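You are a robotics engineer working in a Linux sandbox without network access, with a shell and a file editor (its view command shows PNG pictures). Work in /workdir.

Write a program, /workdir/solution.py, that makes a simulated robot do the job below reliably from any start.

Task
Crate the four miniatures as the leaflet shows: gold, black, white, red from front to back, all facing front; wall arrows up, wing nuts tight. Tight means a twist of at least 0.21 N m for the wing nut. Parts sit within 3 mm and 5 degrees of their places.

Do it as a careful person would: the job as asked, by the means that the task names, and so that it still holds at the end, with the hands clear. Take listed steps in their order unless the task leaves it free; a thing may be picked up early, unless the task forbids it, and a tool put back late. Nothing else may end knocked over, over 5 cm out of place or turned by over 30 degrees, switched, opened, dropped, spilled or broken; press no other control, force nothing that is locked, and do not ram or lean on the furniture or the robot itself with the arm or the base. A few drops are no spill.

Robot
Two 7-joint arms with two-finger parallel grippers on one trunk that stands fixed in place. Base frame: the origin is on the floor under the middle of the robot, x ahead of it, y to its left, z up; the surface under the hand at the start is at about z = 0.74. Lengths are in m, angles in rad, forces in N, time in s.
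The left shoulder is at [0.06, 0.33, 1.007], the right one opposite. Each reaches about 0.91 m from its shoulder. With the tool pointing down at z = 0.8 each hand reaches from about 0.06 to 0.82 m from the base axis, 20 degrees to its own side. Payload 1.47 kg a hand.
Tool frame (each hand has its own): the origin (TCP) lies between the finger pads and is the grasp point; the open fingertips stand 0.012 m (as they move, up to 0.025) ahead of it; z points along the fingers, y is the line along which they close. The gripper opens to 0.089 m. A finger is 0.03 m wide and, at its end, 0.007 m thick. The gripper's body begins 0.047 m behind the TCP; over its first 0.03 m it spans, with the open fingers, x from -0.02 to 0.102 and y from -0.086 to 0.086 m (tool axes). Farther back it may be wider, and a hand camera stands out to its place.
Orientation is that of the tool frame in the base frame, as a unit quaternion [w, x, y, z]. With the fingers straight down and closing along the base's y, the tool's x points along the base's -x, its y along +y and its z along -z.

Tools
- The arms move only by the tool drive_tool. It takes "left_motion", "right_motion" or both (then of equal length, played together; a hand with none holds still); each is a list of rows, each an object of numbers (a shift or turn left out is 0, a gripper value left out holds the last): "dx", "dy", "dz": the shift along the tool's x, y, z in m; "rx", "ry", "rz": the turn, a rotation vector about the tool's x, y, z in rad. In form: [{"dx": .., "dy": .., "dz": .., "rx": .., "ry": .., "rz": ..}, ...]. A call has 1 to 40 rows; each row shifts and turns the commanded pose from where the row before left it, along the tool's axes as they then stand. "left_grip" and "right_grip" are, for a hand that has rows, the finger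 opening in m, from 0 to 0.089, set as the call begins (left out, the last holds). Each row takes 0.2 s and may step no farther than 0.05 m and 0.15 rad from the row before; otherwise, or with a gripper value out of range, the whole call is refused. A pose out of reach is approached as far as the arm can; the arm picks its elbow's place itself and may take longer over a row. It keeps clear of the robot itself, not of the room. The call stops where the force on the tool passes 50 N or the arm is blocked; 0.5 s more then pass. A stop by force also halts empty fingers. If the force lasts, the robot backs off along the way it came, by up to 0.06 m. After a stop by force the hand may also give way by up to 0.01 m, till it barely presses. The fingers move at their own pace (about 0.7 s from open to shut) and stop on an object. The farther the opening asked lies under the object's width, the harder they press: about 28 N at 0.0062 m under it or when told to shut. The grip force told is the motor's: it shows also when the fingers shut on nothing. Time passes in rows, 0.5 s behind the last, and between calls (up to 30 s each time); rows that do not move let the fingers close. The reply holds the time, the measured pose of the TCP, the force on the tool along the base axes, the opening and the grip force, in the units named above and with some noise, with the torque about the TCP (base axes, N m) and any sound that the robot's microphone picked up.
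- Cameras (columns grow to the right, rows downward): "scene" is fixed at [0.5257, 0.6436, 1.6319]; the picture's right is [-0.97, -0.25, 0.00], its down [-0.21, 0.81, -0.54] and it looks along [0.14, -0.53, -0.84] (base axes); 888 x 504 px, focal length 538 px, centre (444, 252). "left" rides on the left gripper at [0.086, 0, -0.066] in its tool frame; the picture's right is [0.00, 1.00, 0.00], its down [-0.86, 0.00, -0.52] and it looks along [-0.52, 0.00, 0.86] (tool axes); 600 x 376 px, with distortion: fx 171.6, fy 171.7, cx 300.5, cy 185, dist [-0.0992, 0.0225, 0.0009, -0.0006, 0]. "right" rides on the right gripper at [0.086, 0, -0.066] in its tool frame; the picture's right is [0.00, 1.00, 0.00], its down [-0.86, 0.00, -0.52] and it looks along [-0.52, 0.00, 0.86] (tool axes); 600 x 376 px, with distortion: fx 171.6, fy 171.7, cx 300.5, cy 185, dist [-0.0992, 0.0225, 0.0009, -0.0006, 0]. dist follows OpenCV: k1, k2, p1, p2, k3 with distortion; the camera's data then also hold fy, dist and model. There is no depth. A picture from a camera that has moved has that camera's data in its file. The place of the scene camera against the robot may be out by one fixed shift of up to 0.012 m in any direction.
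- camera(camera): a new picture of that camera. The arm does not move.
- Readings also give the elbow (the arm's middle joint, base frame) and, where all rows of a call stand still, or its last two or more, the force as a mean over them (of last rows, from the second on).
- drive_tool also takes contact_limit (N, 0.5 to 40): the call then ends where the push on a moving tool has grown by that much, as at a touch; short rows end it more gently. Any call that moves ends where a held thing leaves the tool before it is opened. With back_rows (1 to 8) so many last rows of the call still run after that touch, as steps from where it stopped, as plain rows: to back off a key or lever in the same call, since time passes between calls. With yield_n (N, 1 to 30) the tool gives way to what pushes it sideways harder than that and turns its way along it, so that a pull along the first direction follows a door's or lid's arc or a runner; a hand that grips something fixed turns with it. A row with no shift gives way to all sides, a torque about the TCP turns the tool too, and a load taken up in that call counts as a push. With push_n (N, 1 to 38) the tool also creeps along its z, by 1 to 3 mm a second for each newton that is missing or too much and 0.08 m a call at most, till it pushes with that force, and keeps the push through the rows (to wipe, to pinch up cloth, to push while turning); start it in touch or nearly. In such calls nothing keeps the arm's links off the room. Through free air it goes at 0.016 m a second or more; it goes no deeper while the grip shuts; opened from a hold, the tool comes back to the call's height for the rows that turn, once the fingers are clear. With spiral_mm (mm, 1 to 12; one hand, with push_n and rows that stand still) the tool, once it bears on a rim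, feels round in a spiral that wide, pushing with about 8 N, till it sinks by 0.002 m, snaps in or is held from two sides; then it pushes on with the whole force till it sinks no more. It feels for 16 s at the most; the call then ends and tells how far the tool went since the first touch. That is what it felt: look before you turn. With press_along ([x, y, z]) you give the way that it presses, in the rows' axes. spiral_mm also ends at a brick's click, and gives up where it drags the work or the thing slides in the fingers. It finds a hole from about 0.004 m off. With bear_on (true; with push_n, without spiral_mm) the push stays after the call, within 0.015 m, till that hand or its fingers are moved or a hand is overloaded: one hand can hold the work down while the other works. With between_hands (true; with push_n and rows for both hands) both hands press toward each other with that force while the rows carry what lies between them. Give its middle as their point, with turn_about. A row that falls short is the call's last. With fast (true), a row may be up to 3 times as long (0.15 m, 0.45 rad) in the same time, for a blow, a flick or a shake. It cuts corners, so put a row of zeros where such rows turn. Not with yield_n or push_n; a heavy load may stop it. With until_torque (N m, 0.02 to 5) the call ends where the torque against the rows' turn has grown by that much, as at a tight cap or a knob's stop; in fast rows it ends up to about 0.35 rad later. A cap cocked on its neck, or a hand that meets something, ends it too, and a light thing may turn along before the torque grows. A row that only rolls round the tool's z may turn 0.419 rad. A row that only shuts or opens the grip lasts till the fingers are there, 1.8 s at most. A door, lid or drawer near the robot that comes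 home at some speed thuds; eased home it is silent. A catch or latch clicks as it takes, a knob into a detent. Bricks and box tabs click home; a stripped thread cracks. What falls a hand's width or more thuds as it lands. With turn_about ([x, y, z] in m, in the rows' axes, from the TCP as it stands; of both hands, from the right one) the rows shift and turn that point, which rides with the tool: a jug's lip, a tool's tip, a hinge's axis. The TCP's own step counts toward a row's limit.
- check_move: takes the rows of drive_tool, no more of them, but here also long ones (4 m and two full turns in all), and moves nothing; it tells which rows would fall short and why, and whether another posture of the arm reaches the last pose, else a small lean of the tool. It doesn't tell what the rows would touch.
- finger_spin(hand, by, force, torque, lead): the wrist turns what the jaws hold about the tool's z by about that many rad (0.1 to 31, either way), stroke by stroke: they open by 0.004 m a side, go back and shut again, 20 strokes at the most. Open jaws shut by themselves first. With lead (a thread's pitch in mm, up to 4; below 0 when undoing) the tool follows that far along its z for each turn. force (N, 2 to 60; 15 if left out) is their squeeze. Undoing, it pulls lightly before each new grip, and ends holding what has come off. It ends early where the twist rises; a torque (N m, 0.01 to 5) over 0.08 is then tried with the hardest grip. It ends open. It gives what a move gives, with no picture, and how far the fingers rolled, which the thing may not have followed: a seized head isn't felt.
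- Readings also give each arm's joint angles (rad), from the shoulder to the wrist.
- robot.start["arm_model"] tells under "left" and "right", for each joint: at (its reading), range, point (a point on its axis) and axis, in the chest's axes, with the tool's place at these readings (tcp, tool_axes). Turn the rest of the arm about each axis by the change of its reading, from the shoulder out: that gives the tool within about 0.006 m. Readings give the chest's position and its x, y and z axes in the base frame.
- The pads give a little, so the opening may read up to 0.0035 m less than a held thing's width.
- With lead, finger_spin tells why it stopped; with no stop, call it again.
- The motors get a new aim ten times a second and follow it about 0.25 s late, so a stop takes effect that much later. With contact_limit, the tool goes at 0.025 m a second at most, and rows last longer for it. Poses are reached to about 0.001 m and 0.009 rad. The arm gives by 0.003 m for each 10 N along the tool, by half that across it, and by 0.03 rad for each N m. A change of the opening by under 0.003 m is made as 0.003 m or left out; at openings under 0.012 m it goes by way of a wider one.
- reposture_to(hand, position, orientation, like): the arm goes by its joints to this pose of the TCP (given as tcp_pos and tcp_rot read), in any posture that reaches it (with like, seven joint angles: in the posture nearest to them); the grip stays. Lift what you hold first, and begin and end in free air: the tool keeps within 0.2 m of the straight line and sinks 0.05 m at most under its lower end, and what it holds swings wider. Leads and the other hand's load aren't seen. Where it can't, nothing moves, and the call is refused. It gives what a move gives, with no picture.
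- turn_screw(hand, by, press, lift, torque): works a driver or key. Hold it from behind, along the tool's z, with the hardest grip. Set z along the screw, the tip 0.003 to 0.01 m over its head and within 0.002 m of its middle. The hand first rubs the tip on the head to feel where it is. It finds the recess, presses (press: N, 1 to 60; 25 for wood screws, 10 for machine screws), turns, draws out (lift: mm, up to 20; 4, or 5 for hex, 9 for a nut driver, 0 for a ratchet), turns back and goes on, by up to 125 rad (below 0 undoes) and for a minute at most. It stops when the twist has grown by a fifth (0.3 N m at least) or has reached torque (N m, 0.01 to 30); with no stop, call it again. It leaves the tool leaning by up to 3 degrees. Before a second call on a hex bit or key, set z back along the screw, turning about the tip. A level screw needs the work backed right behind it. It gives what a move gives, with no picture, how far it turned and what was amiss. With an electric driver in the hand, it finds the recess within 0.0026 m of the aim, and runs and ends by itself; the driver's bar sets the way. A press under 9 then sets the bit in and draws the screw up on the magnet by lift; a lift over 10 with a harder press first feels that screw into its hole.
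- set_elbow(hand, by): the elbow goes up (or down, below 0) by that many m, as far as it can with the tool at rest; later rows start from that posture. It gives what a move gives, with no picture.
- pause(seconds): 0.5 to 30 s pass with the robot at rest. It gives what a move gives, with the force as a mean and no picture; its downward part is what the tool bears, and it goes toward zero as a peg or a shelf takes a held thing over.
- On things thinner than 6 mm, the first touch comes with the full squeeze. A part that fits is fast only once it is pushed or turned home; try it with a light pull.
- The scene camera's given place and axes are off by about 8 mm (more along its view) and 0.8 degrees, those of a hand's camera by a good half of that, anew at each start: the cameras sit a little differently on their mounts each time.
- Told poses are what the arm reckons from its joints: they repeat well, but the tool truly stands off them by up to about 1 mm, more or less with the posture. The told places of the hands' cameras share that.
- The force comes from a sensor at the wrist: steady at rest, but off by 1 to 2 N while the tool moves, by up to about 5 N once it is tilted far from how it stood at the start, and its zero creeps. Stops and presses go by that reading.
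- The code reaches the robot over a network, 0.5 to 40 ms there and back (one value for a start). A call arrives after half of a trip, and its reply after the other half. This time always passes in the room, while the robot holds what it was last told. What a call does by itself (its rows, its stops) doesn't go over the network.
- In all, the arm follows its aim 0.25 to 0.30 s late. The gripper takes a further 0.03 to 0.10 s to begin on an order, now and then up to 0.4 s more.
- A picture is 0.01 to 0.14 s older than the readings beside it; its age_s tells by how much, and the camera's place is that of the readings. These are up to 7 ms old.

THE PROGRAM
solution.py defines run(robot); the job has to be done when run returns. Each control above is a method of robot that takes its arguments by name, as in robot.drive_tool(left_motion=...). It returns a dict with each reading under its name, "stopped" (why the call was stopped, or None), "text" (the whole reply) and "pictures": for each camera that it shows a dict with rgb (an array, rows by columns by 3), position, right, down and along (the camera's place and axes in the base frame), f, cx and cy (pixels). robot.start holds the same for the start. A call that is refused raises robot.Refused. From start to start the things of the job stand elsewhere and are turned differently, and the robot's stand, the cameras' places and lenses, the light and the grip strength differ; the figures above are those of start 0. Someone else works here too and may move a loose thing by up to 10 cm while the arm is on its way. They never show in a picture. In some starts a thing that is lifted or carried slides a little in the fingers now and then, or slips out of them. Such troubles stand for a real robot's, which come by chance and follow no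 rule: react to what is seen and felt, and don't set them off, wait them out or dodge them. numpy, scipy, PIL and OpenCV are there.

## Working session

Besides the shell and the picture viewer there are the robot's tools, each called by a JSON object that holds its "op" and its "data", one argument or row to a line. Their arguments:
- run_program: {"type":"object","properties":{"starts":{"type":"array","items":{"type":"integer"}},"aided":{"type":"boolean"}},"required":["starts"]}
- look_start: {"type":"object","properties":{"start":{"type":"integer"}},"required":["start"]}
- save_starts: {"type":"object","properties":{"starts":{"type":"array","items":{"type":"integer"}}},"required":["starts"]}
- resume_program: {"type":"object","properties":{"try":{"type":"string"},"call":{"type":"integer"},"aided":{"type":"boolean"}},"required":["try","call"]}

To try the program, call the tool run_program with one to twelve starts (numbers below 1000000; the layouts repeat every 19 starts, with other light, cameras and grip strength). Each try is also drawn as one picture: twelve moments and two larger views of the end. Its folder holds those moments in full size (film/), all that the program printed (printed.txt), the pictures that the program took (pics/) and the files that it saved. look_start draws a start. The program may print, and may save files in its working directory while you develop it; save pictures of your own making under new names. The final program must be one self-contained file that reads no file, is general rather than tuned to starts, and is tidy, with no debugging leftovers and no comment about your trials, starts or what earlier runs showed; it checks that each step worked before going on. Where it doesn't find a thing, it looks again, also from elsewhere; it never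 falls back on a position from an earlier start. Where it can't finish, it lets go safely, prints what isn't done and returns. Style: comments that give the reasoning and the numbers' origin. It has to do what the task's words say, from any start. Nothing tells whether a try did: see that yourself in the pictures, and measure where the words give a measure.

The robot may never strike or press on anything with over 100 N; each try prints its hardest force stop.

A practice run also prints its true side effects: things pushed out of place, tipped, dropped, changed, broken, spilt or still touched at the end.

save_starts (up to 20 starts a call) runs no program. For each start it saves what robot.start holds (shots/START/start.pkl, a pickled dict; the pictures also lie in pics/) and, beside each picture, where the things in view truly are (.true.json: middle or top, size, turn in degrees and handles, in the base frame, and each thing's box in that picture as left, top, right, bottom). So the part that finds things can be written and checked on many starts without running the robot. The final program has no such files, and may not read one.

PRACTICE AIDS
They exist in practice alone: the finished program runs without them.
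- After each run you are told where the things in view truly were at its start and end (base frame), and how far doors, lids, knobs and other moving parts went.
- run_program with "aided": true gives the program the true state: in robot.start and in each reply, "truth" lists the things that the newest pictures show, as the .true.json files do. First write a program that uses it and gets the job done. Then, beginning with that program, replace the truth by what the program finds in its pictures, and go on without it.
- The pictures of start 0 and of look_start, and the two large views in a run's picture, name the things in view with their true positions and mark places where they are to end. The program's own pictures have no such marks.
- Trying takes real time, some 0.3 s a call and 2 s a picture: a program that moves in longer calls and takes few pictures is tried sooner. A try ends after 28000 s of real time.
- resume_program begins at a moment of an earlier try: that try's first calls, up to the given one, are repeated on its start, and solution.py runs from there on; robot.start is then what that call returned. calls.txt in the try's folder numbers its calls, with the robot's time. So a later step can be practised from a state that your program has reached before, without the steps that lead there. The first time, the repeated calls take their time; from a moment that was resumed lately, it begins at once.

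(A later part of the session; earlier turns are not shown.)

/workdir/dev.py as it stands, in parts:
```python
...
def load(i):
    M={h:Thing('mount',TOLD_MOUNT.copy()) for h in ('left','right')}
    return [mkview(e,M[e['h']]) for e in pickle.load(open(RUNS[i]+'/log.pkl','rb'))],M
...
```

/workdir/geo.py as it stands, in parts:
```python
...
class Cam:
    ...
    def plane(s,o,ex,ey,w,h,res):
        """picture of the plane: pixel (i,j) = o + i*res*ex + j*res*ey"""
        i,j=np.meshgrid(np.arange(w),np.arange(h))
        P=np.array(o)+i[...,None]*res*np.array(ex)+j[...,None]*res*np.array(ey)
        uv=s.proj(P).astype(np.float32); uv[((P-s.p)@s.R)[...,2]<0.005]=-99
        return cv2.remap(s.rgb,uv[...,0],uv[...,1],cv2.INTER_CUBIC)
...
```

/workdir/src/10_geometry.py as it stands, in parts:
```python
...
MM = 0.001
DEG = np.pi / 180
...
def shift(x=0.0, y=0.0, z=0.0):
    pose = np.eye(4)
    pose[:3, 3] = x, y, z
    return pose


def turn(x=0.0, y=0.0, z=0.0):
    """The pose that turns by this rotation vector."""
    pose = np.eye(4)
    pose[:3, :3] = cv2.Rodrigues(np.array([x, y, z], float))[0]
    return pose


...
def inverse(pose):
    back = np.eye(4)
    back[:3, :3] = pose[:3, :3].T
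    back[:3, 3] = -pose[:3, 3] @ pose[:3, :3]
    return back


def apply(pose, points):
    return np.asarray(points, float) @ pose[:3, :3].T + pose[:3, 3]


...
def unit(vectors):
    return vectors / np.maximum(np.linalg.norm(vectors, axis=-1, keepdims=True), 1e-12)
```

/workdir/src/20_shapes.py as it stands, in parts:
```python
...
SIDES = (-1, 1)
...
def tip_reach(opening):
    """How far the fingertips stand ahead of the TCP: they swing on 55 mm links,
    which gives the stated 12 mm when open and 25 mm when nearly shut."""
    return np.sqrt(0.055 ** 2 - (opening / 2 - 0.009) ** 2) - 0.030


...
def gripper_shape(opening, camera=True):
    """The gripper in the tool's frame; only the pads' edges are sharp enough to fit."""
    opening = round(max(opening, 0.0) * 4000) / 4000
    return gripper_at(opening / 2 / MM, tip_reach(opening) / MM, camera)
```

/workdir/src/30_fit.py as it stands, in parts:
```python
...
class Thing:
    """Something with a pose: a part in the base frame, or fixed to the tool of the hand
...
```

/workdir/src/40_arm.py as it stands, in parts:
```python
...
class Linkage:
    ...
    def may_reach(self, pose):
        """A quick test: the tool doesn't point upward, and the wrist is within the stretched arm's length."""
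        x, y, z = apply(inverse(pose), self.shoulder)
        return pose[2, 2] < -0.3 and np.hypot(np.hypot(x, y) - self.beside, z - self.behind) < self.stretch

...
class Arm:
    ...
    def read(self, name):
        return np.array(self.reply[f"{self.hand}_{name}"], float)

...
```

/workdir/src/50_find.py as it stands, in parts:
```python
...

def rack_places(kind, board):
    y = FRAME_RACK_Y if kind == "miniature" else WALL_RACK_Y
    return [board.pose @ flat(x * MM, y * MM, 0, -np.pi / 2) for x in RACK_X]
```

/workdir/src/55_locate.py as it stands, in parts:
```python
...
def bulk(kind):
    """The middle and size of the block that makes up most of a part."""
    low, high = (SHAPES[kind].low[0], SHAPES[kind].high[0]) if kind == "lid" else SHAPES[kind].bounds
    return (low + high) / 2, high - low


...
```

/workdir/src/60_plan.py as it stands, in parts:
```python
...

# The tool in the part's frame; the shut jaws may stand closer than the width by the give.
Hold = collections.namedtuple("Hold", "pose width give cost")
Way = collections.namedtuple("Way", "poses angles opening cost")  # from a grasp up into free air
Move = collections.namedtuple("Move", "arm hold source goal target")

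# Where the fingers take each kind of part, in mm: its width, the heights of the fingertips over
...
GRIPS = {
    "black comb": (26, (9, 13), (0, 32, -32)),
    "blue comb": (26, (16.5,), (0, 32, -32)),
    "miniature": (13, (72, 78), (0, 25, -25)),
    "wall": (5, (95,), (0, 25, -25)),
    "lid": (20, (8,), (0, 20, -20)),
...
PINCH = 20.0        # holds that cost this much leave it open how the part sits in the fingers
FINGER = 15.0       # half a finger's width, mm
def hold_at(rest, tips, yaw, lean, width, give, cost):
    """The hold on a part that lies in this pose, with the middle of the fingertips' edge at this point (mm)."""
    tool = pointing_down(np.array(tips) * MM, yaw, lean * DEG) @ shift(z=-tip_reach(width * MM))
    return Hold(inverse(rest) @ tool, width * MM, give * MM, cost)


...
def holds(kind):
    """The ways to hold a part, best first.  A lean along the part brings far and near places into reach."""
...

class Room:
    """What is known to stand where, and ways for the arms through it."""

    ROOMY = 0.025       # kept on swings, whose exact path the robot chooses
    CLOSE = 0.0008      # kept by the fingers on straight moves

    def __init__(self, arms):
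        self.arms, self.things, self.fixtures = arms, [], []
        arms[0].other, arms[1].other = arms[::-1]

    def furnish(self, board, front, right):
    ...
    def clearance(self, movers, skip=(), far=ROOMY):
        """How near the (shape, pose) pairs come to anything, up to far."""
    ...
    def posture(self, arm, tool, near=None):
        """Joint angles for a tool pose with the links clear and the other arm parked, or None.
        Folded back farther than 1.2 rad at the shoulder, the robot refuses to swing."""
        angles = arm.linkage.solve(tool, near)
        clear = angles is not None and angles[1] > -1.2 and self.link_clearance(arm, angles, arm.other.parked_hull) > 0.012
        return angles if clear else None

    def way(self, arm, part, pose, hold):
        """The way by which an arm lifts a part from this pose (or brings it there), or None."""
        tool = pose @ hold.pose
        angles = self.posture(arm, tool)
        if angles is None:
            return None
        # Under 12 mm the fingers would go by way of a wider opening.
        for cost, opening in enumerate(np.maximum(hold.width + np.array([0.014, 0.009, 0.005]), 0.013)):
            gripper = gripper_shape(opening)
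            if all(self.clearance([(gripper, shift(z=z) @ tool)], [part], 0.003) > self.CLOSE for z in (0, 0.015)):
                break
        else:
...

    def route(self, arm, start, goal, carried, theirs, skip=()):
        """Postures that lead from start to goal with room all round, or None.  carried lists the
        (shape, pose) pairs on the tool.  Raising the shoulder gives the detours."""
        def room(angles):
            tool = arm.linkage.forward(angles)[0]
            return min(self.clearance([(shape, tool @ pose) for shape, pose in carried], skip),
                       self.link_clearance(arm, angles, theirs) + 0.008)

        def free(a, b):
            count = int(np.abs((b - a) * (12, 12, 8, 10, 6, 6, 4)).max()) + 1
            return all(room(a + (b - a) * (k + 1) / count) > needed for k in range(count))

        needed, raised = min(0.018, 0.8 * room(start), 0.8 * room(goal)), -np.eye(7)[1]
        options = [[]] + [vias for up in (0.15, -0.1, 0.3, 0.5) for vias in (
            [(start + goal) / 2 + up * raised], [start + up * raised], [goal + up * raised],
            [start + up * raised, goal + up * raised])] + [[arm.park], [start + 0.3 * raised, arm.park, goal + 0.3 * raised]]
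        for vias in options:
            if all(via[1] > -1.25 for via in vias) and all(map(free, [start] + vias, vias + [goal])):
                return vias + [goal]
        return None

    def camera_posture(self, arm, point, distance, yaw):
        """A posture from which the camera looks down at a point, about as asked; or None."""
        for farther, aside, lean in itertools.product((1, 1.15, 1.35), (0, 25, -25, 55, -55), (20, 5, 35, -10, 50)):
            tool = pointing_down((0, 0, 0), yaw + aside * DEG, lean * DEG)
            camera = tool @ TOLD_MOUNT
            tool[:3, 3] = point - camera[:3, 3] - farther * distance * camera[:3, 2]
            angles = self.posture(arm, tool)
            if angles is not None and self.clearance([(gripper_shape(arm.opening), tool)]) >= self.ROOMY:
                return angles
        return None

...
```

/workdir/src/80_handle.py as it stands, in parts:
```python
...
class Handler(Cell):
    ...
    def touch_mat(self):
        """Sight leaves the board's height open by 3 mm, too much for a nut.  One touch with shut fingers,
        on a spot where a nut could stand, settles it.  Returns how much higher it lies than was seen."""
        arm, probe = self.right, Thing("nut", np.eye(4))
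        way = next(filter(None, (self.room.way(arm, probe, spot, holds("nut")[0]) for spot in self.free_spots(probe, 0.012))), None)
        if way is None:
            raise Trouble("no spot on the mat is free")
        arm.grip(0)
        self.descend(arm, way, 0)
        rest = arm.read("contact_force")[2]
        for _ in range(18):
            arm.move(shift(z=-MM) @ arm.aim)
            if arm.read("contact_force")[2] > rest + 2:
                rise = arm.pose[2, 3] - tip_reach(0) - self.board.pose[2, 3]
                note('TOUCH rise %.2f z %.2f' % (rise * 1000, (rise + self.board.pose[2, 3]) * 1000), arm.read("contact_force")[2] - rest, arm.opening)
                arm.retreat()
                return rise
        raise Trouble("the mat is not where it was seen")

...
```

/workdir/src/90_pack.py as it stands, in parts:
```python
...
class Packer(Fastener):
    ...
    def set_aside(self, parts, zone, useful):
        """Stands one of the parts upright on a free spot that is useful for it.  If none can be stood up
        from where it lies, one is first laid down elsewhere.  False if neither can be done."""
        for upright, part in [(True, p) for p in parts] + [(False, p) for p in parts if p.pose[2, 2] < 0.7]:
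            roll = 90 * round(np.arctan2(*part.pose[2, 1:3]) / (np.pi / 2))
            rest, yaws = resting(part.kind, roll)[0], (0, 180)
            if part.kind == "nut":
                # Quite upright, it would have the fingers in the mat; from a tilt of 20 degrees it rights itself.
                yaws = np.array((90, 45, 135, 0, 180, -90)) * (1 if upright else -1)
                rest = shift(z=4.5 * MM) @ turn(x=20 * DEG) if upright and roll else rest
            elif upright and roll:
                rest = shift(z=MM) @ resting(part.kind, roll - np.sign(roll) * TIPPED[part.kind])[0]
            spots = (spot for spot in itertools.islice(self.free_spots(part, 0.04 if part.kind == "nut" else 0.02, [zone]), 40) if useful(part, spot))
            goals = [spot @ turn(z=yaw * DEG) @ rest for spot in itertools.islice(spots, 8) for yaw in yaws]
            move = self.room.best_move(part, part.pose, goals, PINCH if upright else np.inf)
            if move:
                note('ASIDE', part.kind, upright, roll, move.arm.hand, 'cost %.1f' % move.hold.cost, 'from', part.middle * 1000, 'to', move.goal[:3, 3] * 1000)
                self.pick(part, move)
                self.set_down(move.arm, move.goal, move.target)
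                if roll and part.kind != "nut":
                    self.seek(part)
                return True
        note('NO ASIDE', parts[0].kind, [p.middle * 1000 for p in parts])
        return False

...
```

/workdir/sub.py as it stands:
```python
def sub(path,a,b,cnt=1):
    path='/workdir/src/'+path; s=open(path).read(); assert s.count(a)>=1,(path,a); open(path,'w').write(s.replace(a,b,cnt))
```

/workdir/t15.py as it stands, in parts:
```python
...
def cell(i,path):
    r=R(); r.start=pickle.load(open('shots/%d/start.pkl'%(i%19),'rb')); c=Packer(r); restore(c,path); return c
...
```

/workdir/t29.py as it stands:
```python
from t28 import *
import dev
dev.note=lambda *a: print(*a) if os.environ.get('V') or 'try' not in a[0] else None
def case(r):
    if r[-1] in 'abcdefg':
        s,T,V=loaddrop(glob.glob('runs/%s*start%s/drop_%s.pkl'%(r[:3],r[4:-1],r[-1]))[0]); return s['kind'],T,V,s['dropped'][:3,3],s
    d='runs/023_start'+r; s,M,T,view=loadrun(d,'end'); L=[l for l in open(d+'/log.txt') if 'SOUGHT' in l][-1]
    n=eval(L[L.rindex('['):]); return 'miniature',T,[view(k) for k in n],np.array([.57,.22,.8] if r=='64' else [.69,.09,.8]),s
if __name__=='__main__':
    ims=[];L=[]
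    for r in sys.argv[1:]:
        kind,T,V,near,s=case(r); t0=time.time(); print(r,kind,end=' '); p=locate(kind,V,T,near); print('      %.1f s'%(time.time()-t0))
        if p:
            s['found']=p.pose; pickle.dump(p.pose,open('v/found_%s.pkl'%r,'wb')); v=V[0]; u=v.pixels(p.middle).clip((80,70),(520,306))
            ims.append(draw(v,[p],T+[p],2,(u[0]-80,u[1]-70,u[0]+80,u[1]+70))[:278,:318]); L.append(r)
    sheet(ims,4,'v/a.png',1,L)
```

View /workdir/v/a.png

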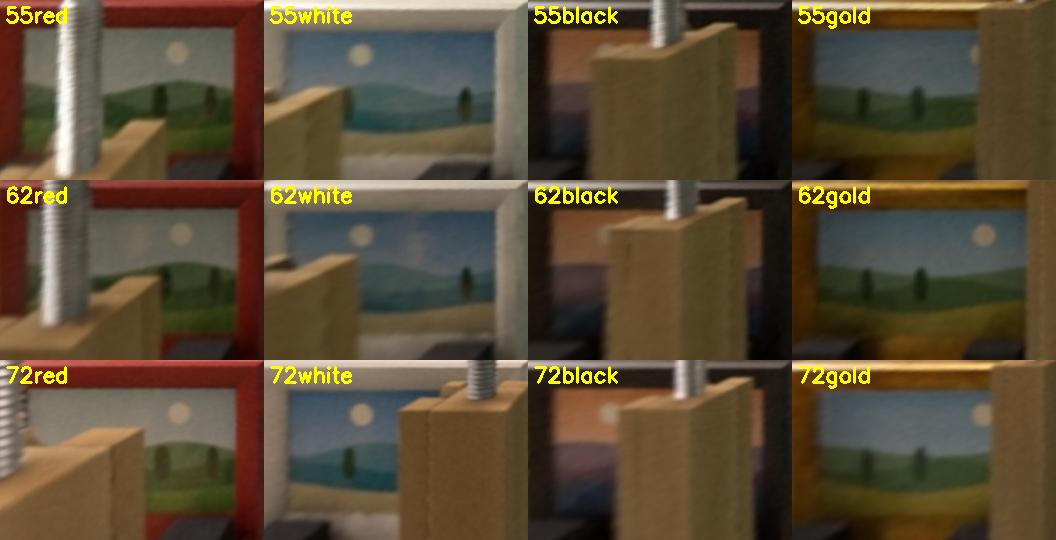

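```bash
cd /workdir; cat > /tmp/e4.py <<'E'
from sub import sub
# ---- holds
sub('60_plan.py','''# The tool in the part's frame; the shut jaws may stand closer than the width by the give.
Hold = collections.namedtuple("Hold", "pose width give cost")
Way = collections.namedtuple("Way", "poses angles opening cost")  # from a grasp up into free air
Move = collections.namedtuple("Move", "arm hold source goal target")
''','''# The tool in the part's frame; the shut jaws may stand closer than the width by the give.  A part that has
# to be scooped up is first raised in stages: each is the tool's pose and opening, in the frame in which it lay.
Hold = collections.namedtuple("Hold", "pose width give cost stages", defaults=[()])
Way = collections.namedtuple("Way", "poses angles opening cost")  # from a grasp up into free air
Move = collections.namedtuple("Move", "arm hold source lift goal target")
''')
sub('60_plan.py','''class Room:
''','''def standing(kind, quarters):
    """A plate's pose as it stands on one of its edges, turned by so many quarter turns in its own plane."""
    middle, size = bulk(kind)
    return shift(z=size[2 * (1 - quarters % 2)] / 2) @ turn(y=quarters * np.pi / 2) @ shift(*-middle)


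def scoop_stages(kind, quarters, hold, side, slant, reach):
    """One finger slants down past the edge of a lying plate, by this reach, and raises that edge about
    the opposite one until the plate lies along the pads.  The other finger follows close over it."""
    rest, (_, size) = standing(kind, quarters), bulk(kind)
    edge, pivot = shift(0, side * hold.width / 2, size[2 * (1 - quarters % 2)]), shift(0, side * hold.width / 2, 0)
    tool, stages = rest @ hold.pose, []
    # How far the tips' middle and their deeper corner lie over the edge in the final hold.
    depth = edge[2, 3] - apply(tool, (0, 0, tip_reach(hold.width)))[2]
    corner = depth + FINGER * MM * abs(tool[2, 0])
    for share in (0, 0.25, 0.5, 0.75, 1):
        left, short = slant * (1 - share), (corner - reach) * (1 - share ** 2)
        opening = max((hold.width + (corner - short) * np.sin(left)) / np.cos(left) + (7 - 3 * share) * MM, 0.0125)
        opened = shift(0, -side * ((opening - hold.width) / 2 - 1.5 * MM), short) @ tool @ shift(
            z=tip_reach(hold.width) - tip_reach(opening))
        stages.append((inverse(rest) @ pivot @ turn(x=side * slant * share) @ inverse(pivot)
                       @ edge @ turn(x=side * left) @ inverse(edge) @ opened, opening))
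    return stages + [(inverse(rest) @ pivot @ turn(x=side * slant) @ inverse(pivot) @ tool, 0.0)]


@functools.lru_cache(maxsize=None)
def plate_holds(kind):
    """Holds all round a miniature or a wall that has fallen, best first."""
    width, size, found = GRIPS[kind][0], bulk(kind)[1] / MM, []
    for quarters, yaw, lean, share in itertools.product(range(4), (0, np.pi), (0, 20, -20, 40, -40, 60, -60), (0, 0.5, -0.5, 1, -1)):
        length, height = size[[2, 0] if quarters % 2 else [0, 2]]
        for depth in (18, 11):
            tips = (share * (length / 2 - FINGER), 0, height - depth + FINGER * abs(np.sin(lean * DEG)) * (depth > 15))
            hold = hold_at(standing(kind, quarters), tips, yaw, lean, width, 2, (lean / 30) ** 2 + abs(share) + (18 - depth) / 5)
            found.append(hold)
            for side, slant, reach in itertools.product(SIDES, (30, 45, 60), (14, 9, 6)) if depth > 15 and abs(lean) < 30 else ():
                found.append(hold._replace(cost=hold.cost + 2 + slant / 30 + abs(lean) / 15 + 25 / reach,
                                           stages=scoop_stages(kind, quarters, hold, side, slant * DEG, reach * MM)))
    return sorted(found, key=lambda hold: hold.cost)


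class Room:
''')
s=open('src/60_plan.py').read()
a=s.index('    def way(self'); b=s.index('    def route(self')
s=s[:a]+'''    def way(self, arm, part, tool, carried, openings):
        """The way by which a hand comes to this pose, with the first of the openings that fits, or None.
        carried is the part's pose on the tool on the way back, if it is to come along."""
        angles = self.posture(arm, tool)
        if angles is None:
            return None
        # Where one finger lies under the part, the hand slides in along itself.
        back = -tool[:3, 2] if abs(tool[2, 1]) > 0.4 and carried is not None or carried is None else np.array([0, 0, 1.0])
        for cost, opening in enumerate(openings):
            gripper = gripper_shape(opening)
            if all(self.clearance([(gripper, shift(*z * back) @ tool)], [part], 0.003) > self.CLOSE for z in (0, 0.015)):
                break
        else:
            return None
        # Better an arm on its own side, with the wrist's roll far from its stops, and a pose that hasn't failed.
        cost = 0.4 * cost + 15 * max(-tool[1, 3] * arm.side - 0.12, 0) + 0.3 * max(abs(angles[6]) - 2.4, 0)
        cost += 3 * sum(np.abs((tool - failed)[:3] * (1, 1, 1, 20)).max() < 0.25 for failed in self.failures)
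        if part.kind == "nut" and tool[2, 3] > 0.85:        # on its stud, it will be turned clockwise
            cost += max(-arm.linkage.wrist_up * angles[6], 0)
        poses, free, inward = [tool], None, unit((arm.linkage.shoulder - tool[:3, 3]) * (1, 1, 0))
        while len(poses) < 20:
            # Straight up while that is in reach; then, once the part is free, up and toward the shoulder.
            up = 0.02 * (back if len(poses) < 3 else np.array([0, 0, 1.0]))
            for aside, step in enumerate([up, 0.02 * inward + (0, 0, 0.01)][:1 + (up[2] == 0.02)]):
                tool = shift(*step) @ poses[-1]
                movers = [(gripper, tool)] + ([] if carried is None else [(part.shape, tool @ carried)])
                higher = self.posture(arm, tool, angles)
                if higher is not None and self.clearance(movers[:1 + aside], [part], 0.005) > (0.004 if aside else self.CLOSE):
                    cost += 0.15 * aside
                    break
            else:
                return free
            poses, angles = poses + [tool], higher
            if tool[2, 3] - poses[0][2, 3] > 0.075 and self.clearance(movers, [part]) >= self.ROOMY:
                free = Way(poses, angles, opening, cost)
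                low = np.vstack([apply(at, shape.corners) for shape, at in movers]).min(0)
                if not self.near(np.r_[tool[:2, 3] - 0.13, low[2] - self.ROOMY], tool[:3, 3] + 0.13, [part] + self.fixtures):
                    break
        return free

    def way_to(self, arm, part, pose, hold):
        """The way by which an arm lifts a part from this pose (or brings it there), or None."""
        # Under 12 mm the fingers would go by way of a wider opening.
        openings = np.maximum(hold.width + np.array([0.014, 0.009, 0.005]), 0.013)
        return self.way(arm, part, pose @ hold.pose, inverse(hold.pose), openings)

    def ways_from(self, arm, part, pose, hold):
        """The way down to a part and the way up with it, or None.  They differ if it is scooped up."""
        if not hold.stages:
            way = self.way_to(arm, part, pose, hold)
            return way and (way, way)
        (first, opening), (last, _) = hold.stages[0], hold.stages[-1]
        source = self.way(arm, part, pose @ first, None, [opening])
        for tool, opening in hold.stages[1:] if source else ():
            if self.posture(arm, pose @ tool) is None or self.clearance([(gripper_shape(opening), pose @ tool)], [part], 0.003) < self.CLOSE:
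                return None
        raised = pose @ last @ inverse(hold.pose)
        if source and self.clearance([(part.shape, shift(z=0.02) @ raised)], [part], 0.003) > 0:
            lift = self.way(arm, part, pose @ last, inverse(hold.pose), [hold.width])
            return lift and (source, lift)
        return None

    def best_move(self, part, pose, goals, choices=None):
        """The cheapest way for one arm to take a part from this pose to one of the goals, or None."""
        best, least = None, np.inf
        for hold in choices or [hold for hold in holds(part.kind) if hold.cost < PINCH]:
            if hold.cost >= least:
                break
            for arm in self.arms:
                reached = [goal for goal in goals if arm.linkage.may_reach(goal @ hold.pose)]
                tool = pose @ (hold.stages[0][0] if hold.stages else hold.pose)
                ways = reached and arm.linkage.may_reach(tool) and self.ways_from(arm, part, pose, hold)
                for goal in reached if ways else ():
                    target = self.way_to(arm, part, goal, hold)
                    if target:
                        move = Move(arm, hold, *ways, goal, target)
                        cost = hold.cost + move.source.cost + target.cost + 0.1 * np.abs(move.lift.angles - target.angles).max()
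                        if cost < least and self.joins(part, move):
                            best, least = move, cost
                        if len(goals) > 4:
                            break
            least -= 0.05 if best else 0        # a fair move ends the search soon
        return best

    def joins(self, part, move):
        """Whether there are routes to the one way, and with the part from there to the other."""
        arm, empty = move.arm, [(gripper_shape(move.source.opening), np.eye(4))]
        loaded = empty + [(part.shape, inverse(move.hold.pose))]
        return (self.route(arm, arm.park, move.source.angles, empty, arm.other.parked_hull)
                and self.route(arm, move.lift.angles, move.target.angles, loaded, arm.other.parked_hull, [part]))

'''+s[b:]
s=s.replace('back = -tool[:3, 2] if abs(tool[2, 1]) > 0.4 and carried is not None or carried is None else np.array([0, 0, 1.0])','back = -tool[:3, 2] if slide_in else np.array([0, 0, 1.0])')
s=s.replace('def way(self, arm, part, tool, carried, openings):','def way(self, arm, part, tool, carried, openings, slide_in):')
s=s.replace('''        # Where one finger lies under the part, the hand slides in along itself.
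        back''','''        back''')
s=s.replace('''on the way back, if it is to come along."""''','''on the way back, if it is to come along.  The hand comes
        straight down, or slides in along itself for the last 40 mm."""''')
s=s.replace('''        return self.way(arm, part, pose @ hold.pose, inverse(hold.pose), openings)''','''        tool = pose @ hold.pose
        return self.way(arm, part, tool, inverse(hold.pose), openings, abs(tool[2, 1]) > 0.3 and pose is part.pose)''')
s=s.replace('pose @ first, None, [opening])','pose @ first, None, [opening], True)').replace('inverse(hold.pose), [hold.width])','inverse(hold.pose), [hold.width], False)')
s=s.replace('''        self.arms, self.things, self.fixtures = arms, [], []
''','''        self.arms, self.things, self.fixtures = arms, [], []
        self.failures = []      # tool poses at which a grasp has failed
''')
s=s.replace('''            if angles is not None and self.clearance([(gripper_shape(arm.opening), tool)]) >= self.ROOMY:
                return angles''','''            # Close by its own shoulder the arm can't swing on.
            if angles is not None and abs(angles[0]) < 1.5 and self.clearance([(gripper_shape(arm.opening), tool)]) >= self.ROOMY:
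                return angles''')
open('src/60_plan.py','w').write(s)
sub('80_handle.py','self.room.way(arm, probe, spot, holds("nut")[0])','self.room.way_to(arm, probe, spot, holds("nut")[0])')
sub('90_pack.py','PINCH if upright else np.inf)','None if upright else holds(part.kind))')
sub('50_find.py','''def rack_places(kind, board):''','''def rack_places(kind, board):''')
E
python /tmp/e4.py; cat > t32.py <<'E'
from t15 import *
from t29 import case
def setup(r):
    kind,T,V,near,s=case(r); n=int(r[4:6] if r[-1].isalpha() else r)
    c=cell(n,glob.glob('runs/%s*start%s/drop_%s.pkl'%(r[:3],r[4:-1],r[-1]))[0] if r[-1].isalpha() else 'runs/023_start%s/end.pkl'%r)
    p=Thing(kind,pickle.load(open('v/found_%s.pkl'%r,'rb'))); c.things.append(p); return c,p
if __name__=='__main__':
  t0=time.time(); print(len(plate_holds('miniature')),time.time()-t0)
  for r in sys.argv[1:]:
    c,p=setup(r)
    for q in range(4):
        t0=time.time(); goals=[k@turn(z=y)@standing(p.kind,q) for k in rack_places(p.kind,c.board) for y in (0,np.pi)]
        goals=[g for g in goals if c.room.clearance([(p.shape,g)],[p,c.board],.01)>.002]
        m=c.room.best_move(p,p.pose,goals,plate_holds(p.kind))
        print(r,q,len(goals),'%.0fs'%(time.time()-t0),m and (m.arm.hand,'%.1f'%m.hold.cost,len(m.hold.stages),'z',m.source.poses[0][:3,2],'open %.3f'%m.source.opening,apply(m.hold.pose,(0,0,.024))*1e3))
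E
python t32.py 024_54a 024_62b 024_64b 024_72b 64 66
```

```text
2720 0.823685884475708
024_54a 0 2 1s None
024_54a 1 2 2s None
024_54a 2 2 0s ('left', '1.8', 0, 'z', array([ 0.48, -0.77, -0.43]), 'open 0.019', array([65.11, -0.  , 55.6 ]))
024_54a 3 2 1s ('left', '1.8', 0, 'z', array([ 0.48, -0.77, -0.43]), 'open 0.019', array([65.11, -0.  , 55.6 ]))
024_62b 0 6 2s None
024_62b 1 6 2s None
024_62b 2 6 2s None
024_62b 3 6 1s ('left', '8.6', 6, 'z', array([-0.4 , -0.41, -0.82]), 'open 0.049', array([54.02,  0.05, 45.32]))
024_64b 0 4 0s None
024_64b 1 4 1s ('right', '7.1', 6, 'z', array([-0.06,  0.34, -0.94]), 'open 0.030', array([-25.82,   0.05,  11.98]))
024_64b 2 4 0s ('left', '2.8', 0, 'z', array([-0.35, -0.77, -0.53]), 'open 0.027', array([58.36,  0.05, 74.39]))
024_64b 3 4 0s ('left', '2.8', 0, 'z', array([-0.35, -0.77, -0.53]), 'open 0.027', array([58.36,  0.05, 74.39]))
024_72b 0 2 0s None
024_72b 1 2 0s ('left', '0.4', 0, 'z', array([-0.01,  0.62, -0.78]), 'open 0.027', array([-54.02,   0.05,  44.68]))
024_72b 2 2 0s ('left', '0.0', 0, 'z', array([-0.  , -0.52, -0.85]), 'open 0.027', array([-0.  ,  0.05, 17.06]))
024_72b 3 2 2s None
64 0 2 2s None
64 1 2 2s None
64 2 2 2s None
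64 3 2 1s None
66 0 4 1s None
66 1 4 3s None
66 2 4 4s None
66 3 4 1s None
```

```bash
cd /workdir && wc -l src/*.py | tail -40 && cat build.sh
```

```text
    82 src/10_geometry.py
   237 src/20_shapes.py
   228 src/30_fit.py
   223 src/40_arm.py
   330 src/50_find.py
   143 src/55_locate.py
   291 src/60_plan.py
   276 src/70_job.py
   386 src/80_handle.py
   220 src/90_pack.py
    11 src/x1.py
    11 src/x10.py
    34 src/x11.py
    30 src/x12.py
    21 src/x12b.py
    11 src/x13.py
    10 src/x14.py
     4 src/x15.py
    43 src/x16.py
    12 src/x2.py
    17 src/x3.py
    19 src/x4.py
    20 src/x5.py
    19 src/x6.py
    20 src/x7.py
    31 src/x8.py
     5 src/x9.py
    79 src/x_base.py
    27 src/x_dev.py
  2840 total
#!/bin/bash
# ./build.sh [extra dev file]: concatenates the final sources (plus dev hooks and a dev file) into solution.py
cd /workdir; if [ -n "$1" ]; then cat src/[1-9][0-9]_*.py src/x_dev.py $1 > solution.py; else cat src/[1-9][0-9]_*.py > solution.py; fi; python -m py_compile solution.py
```

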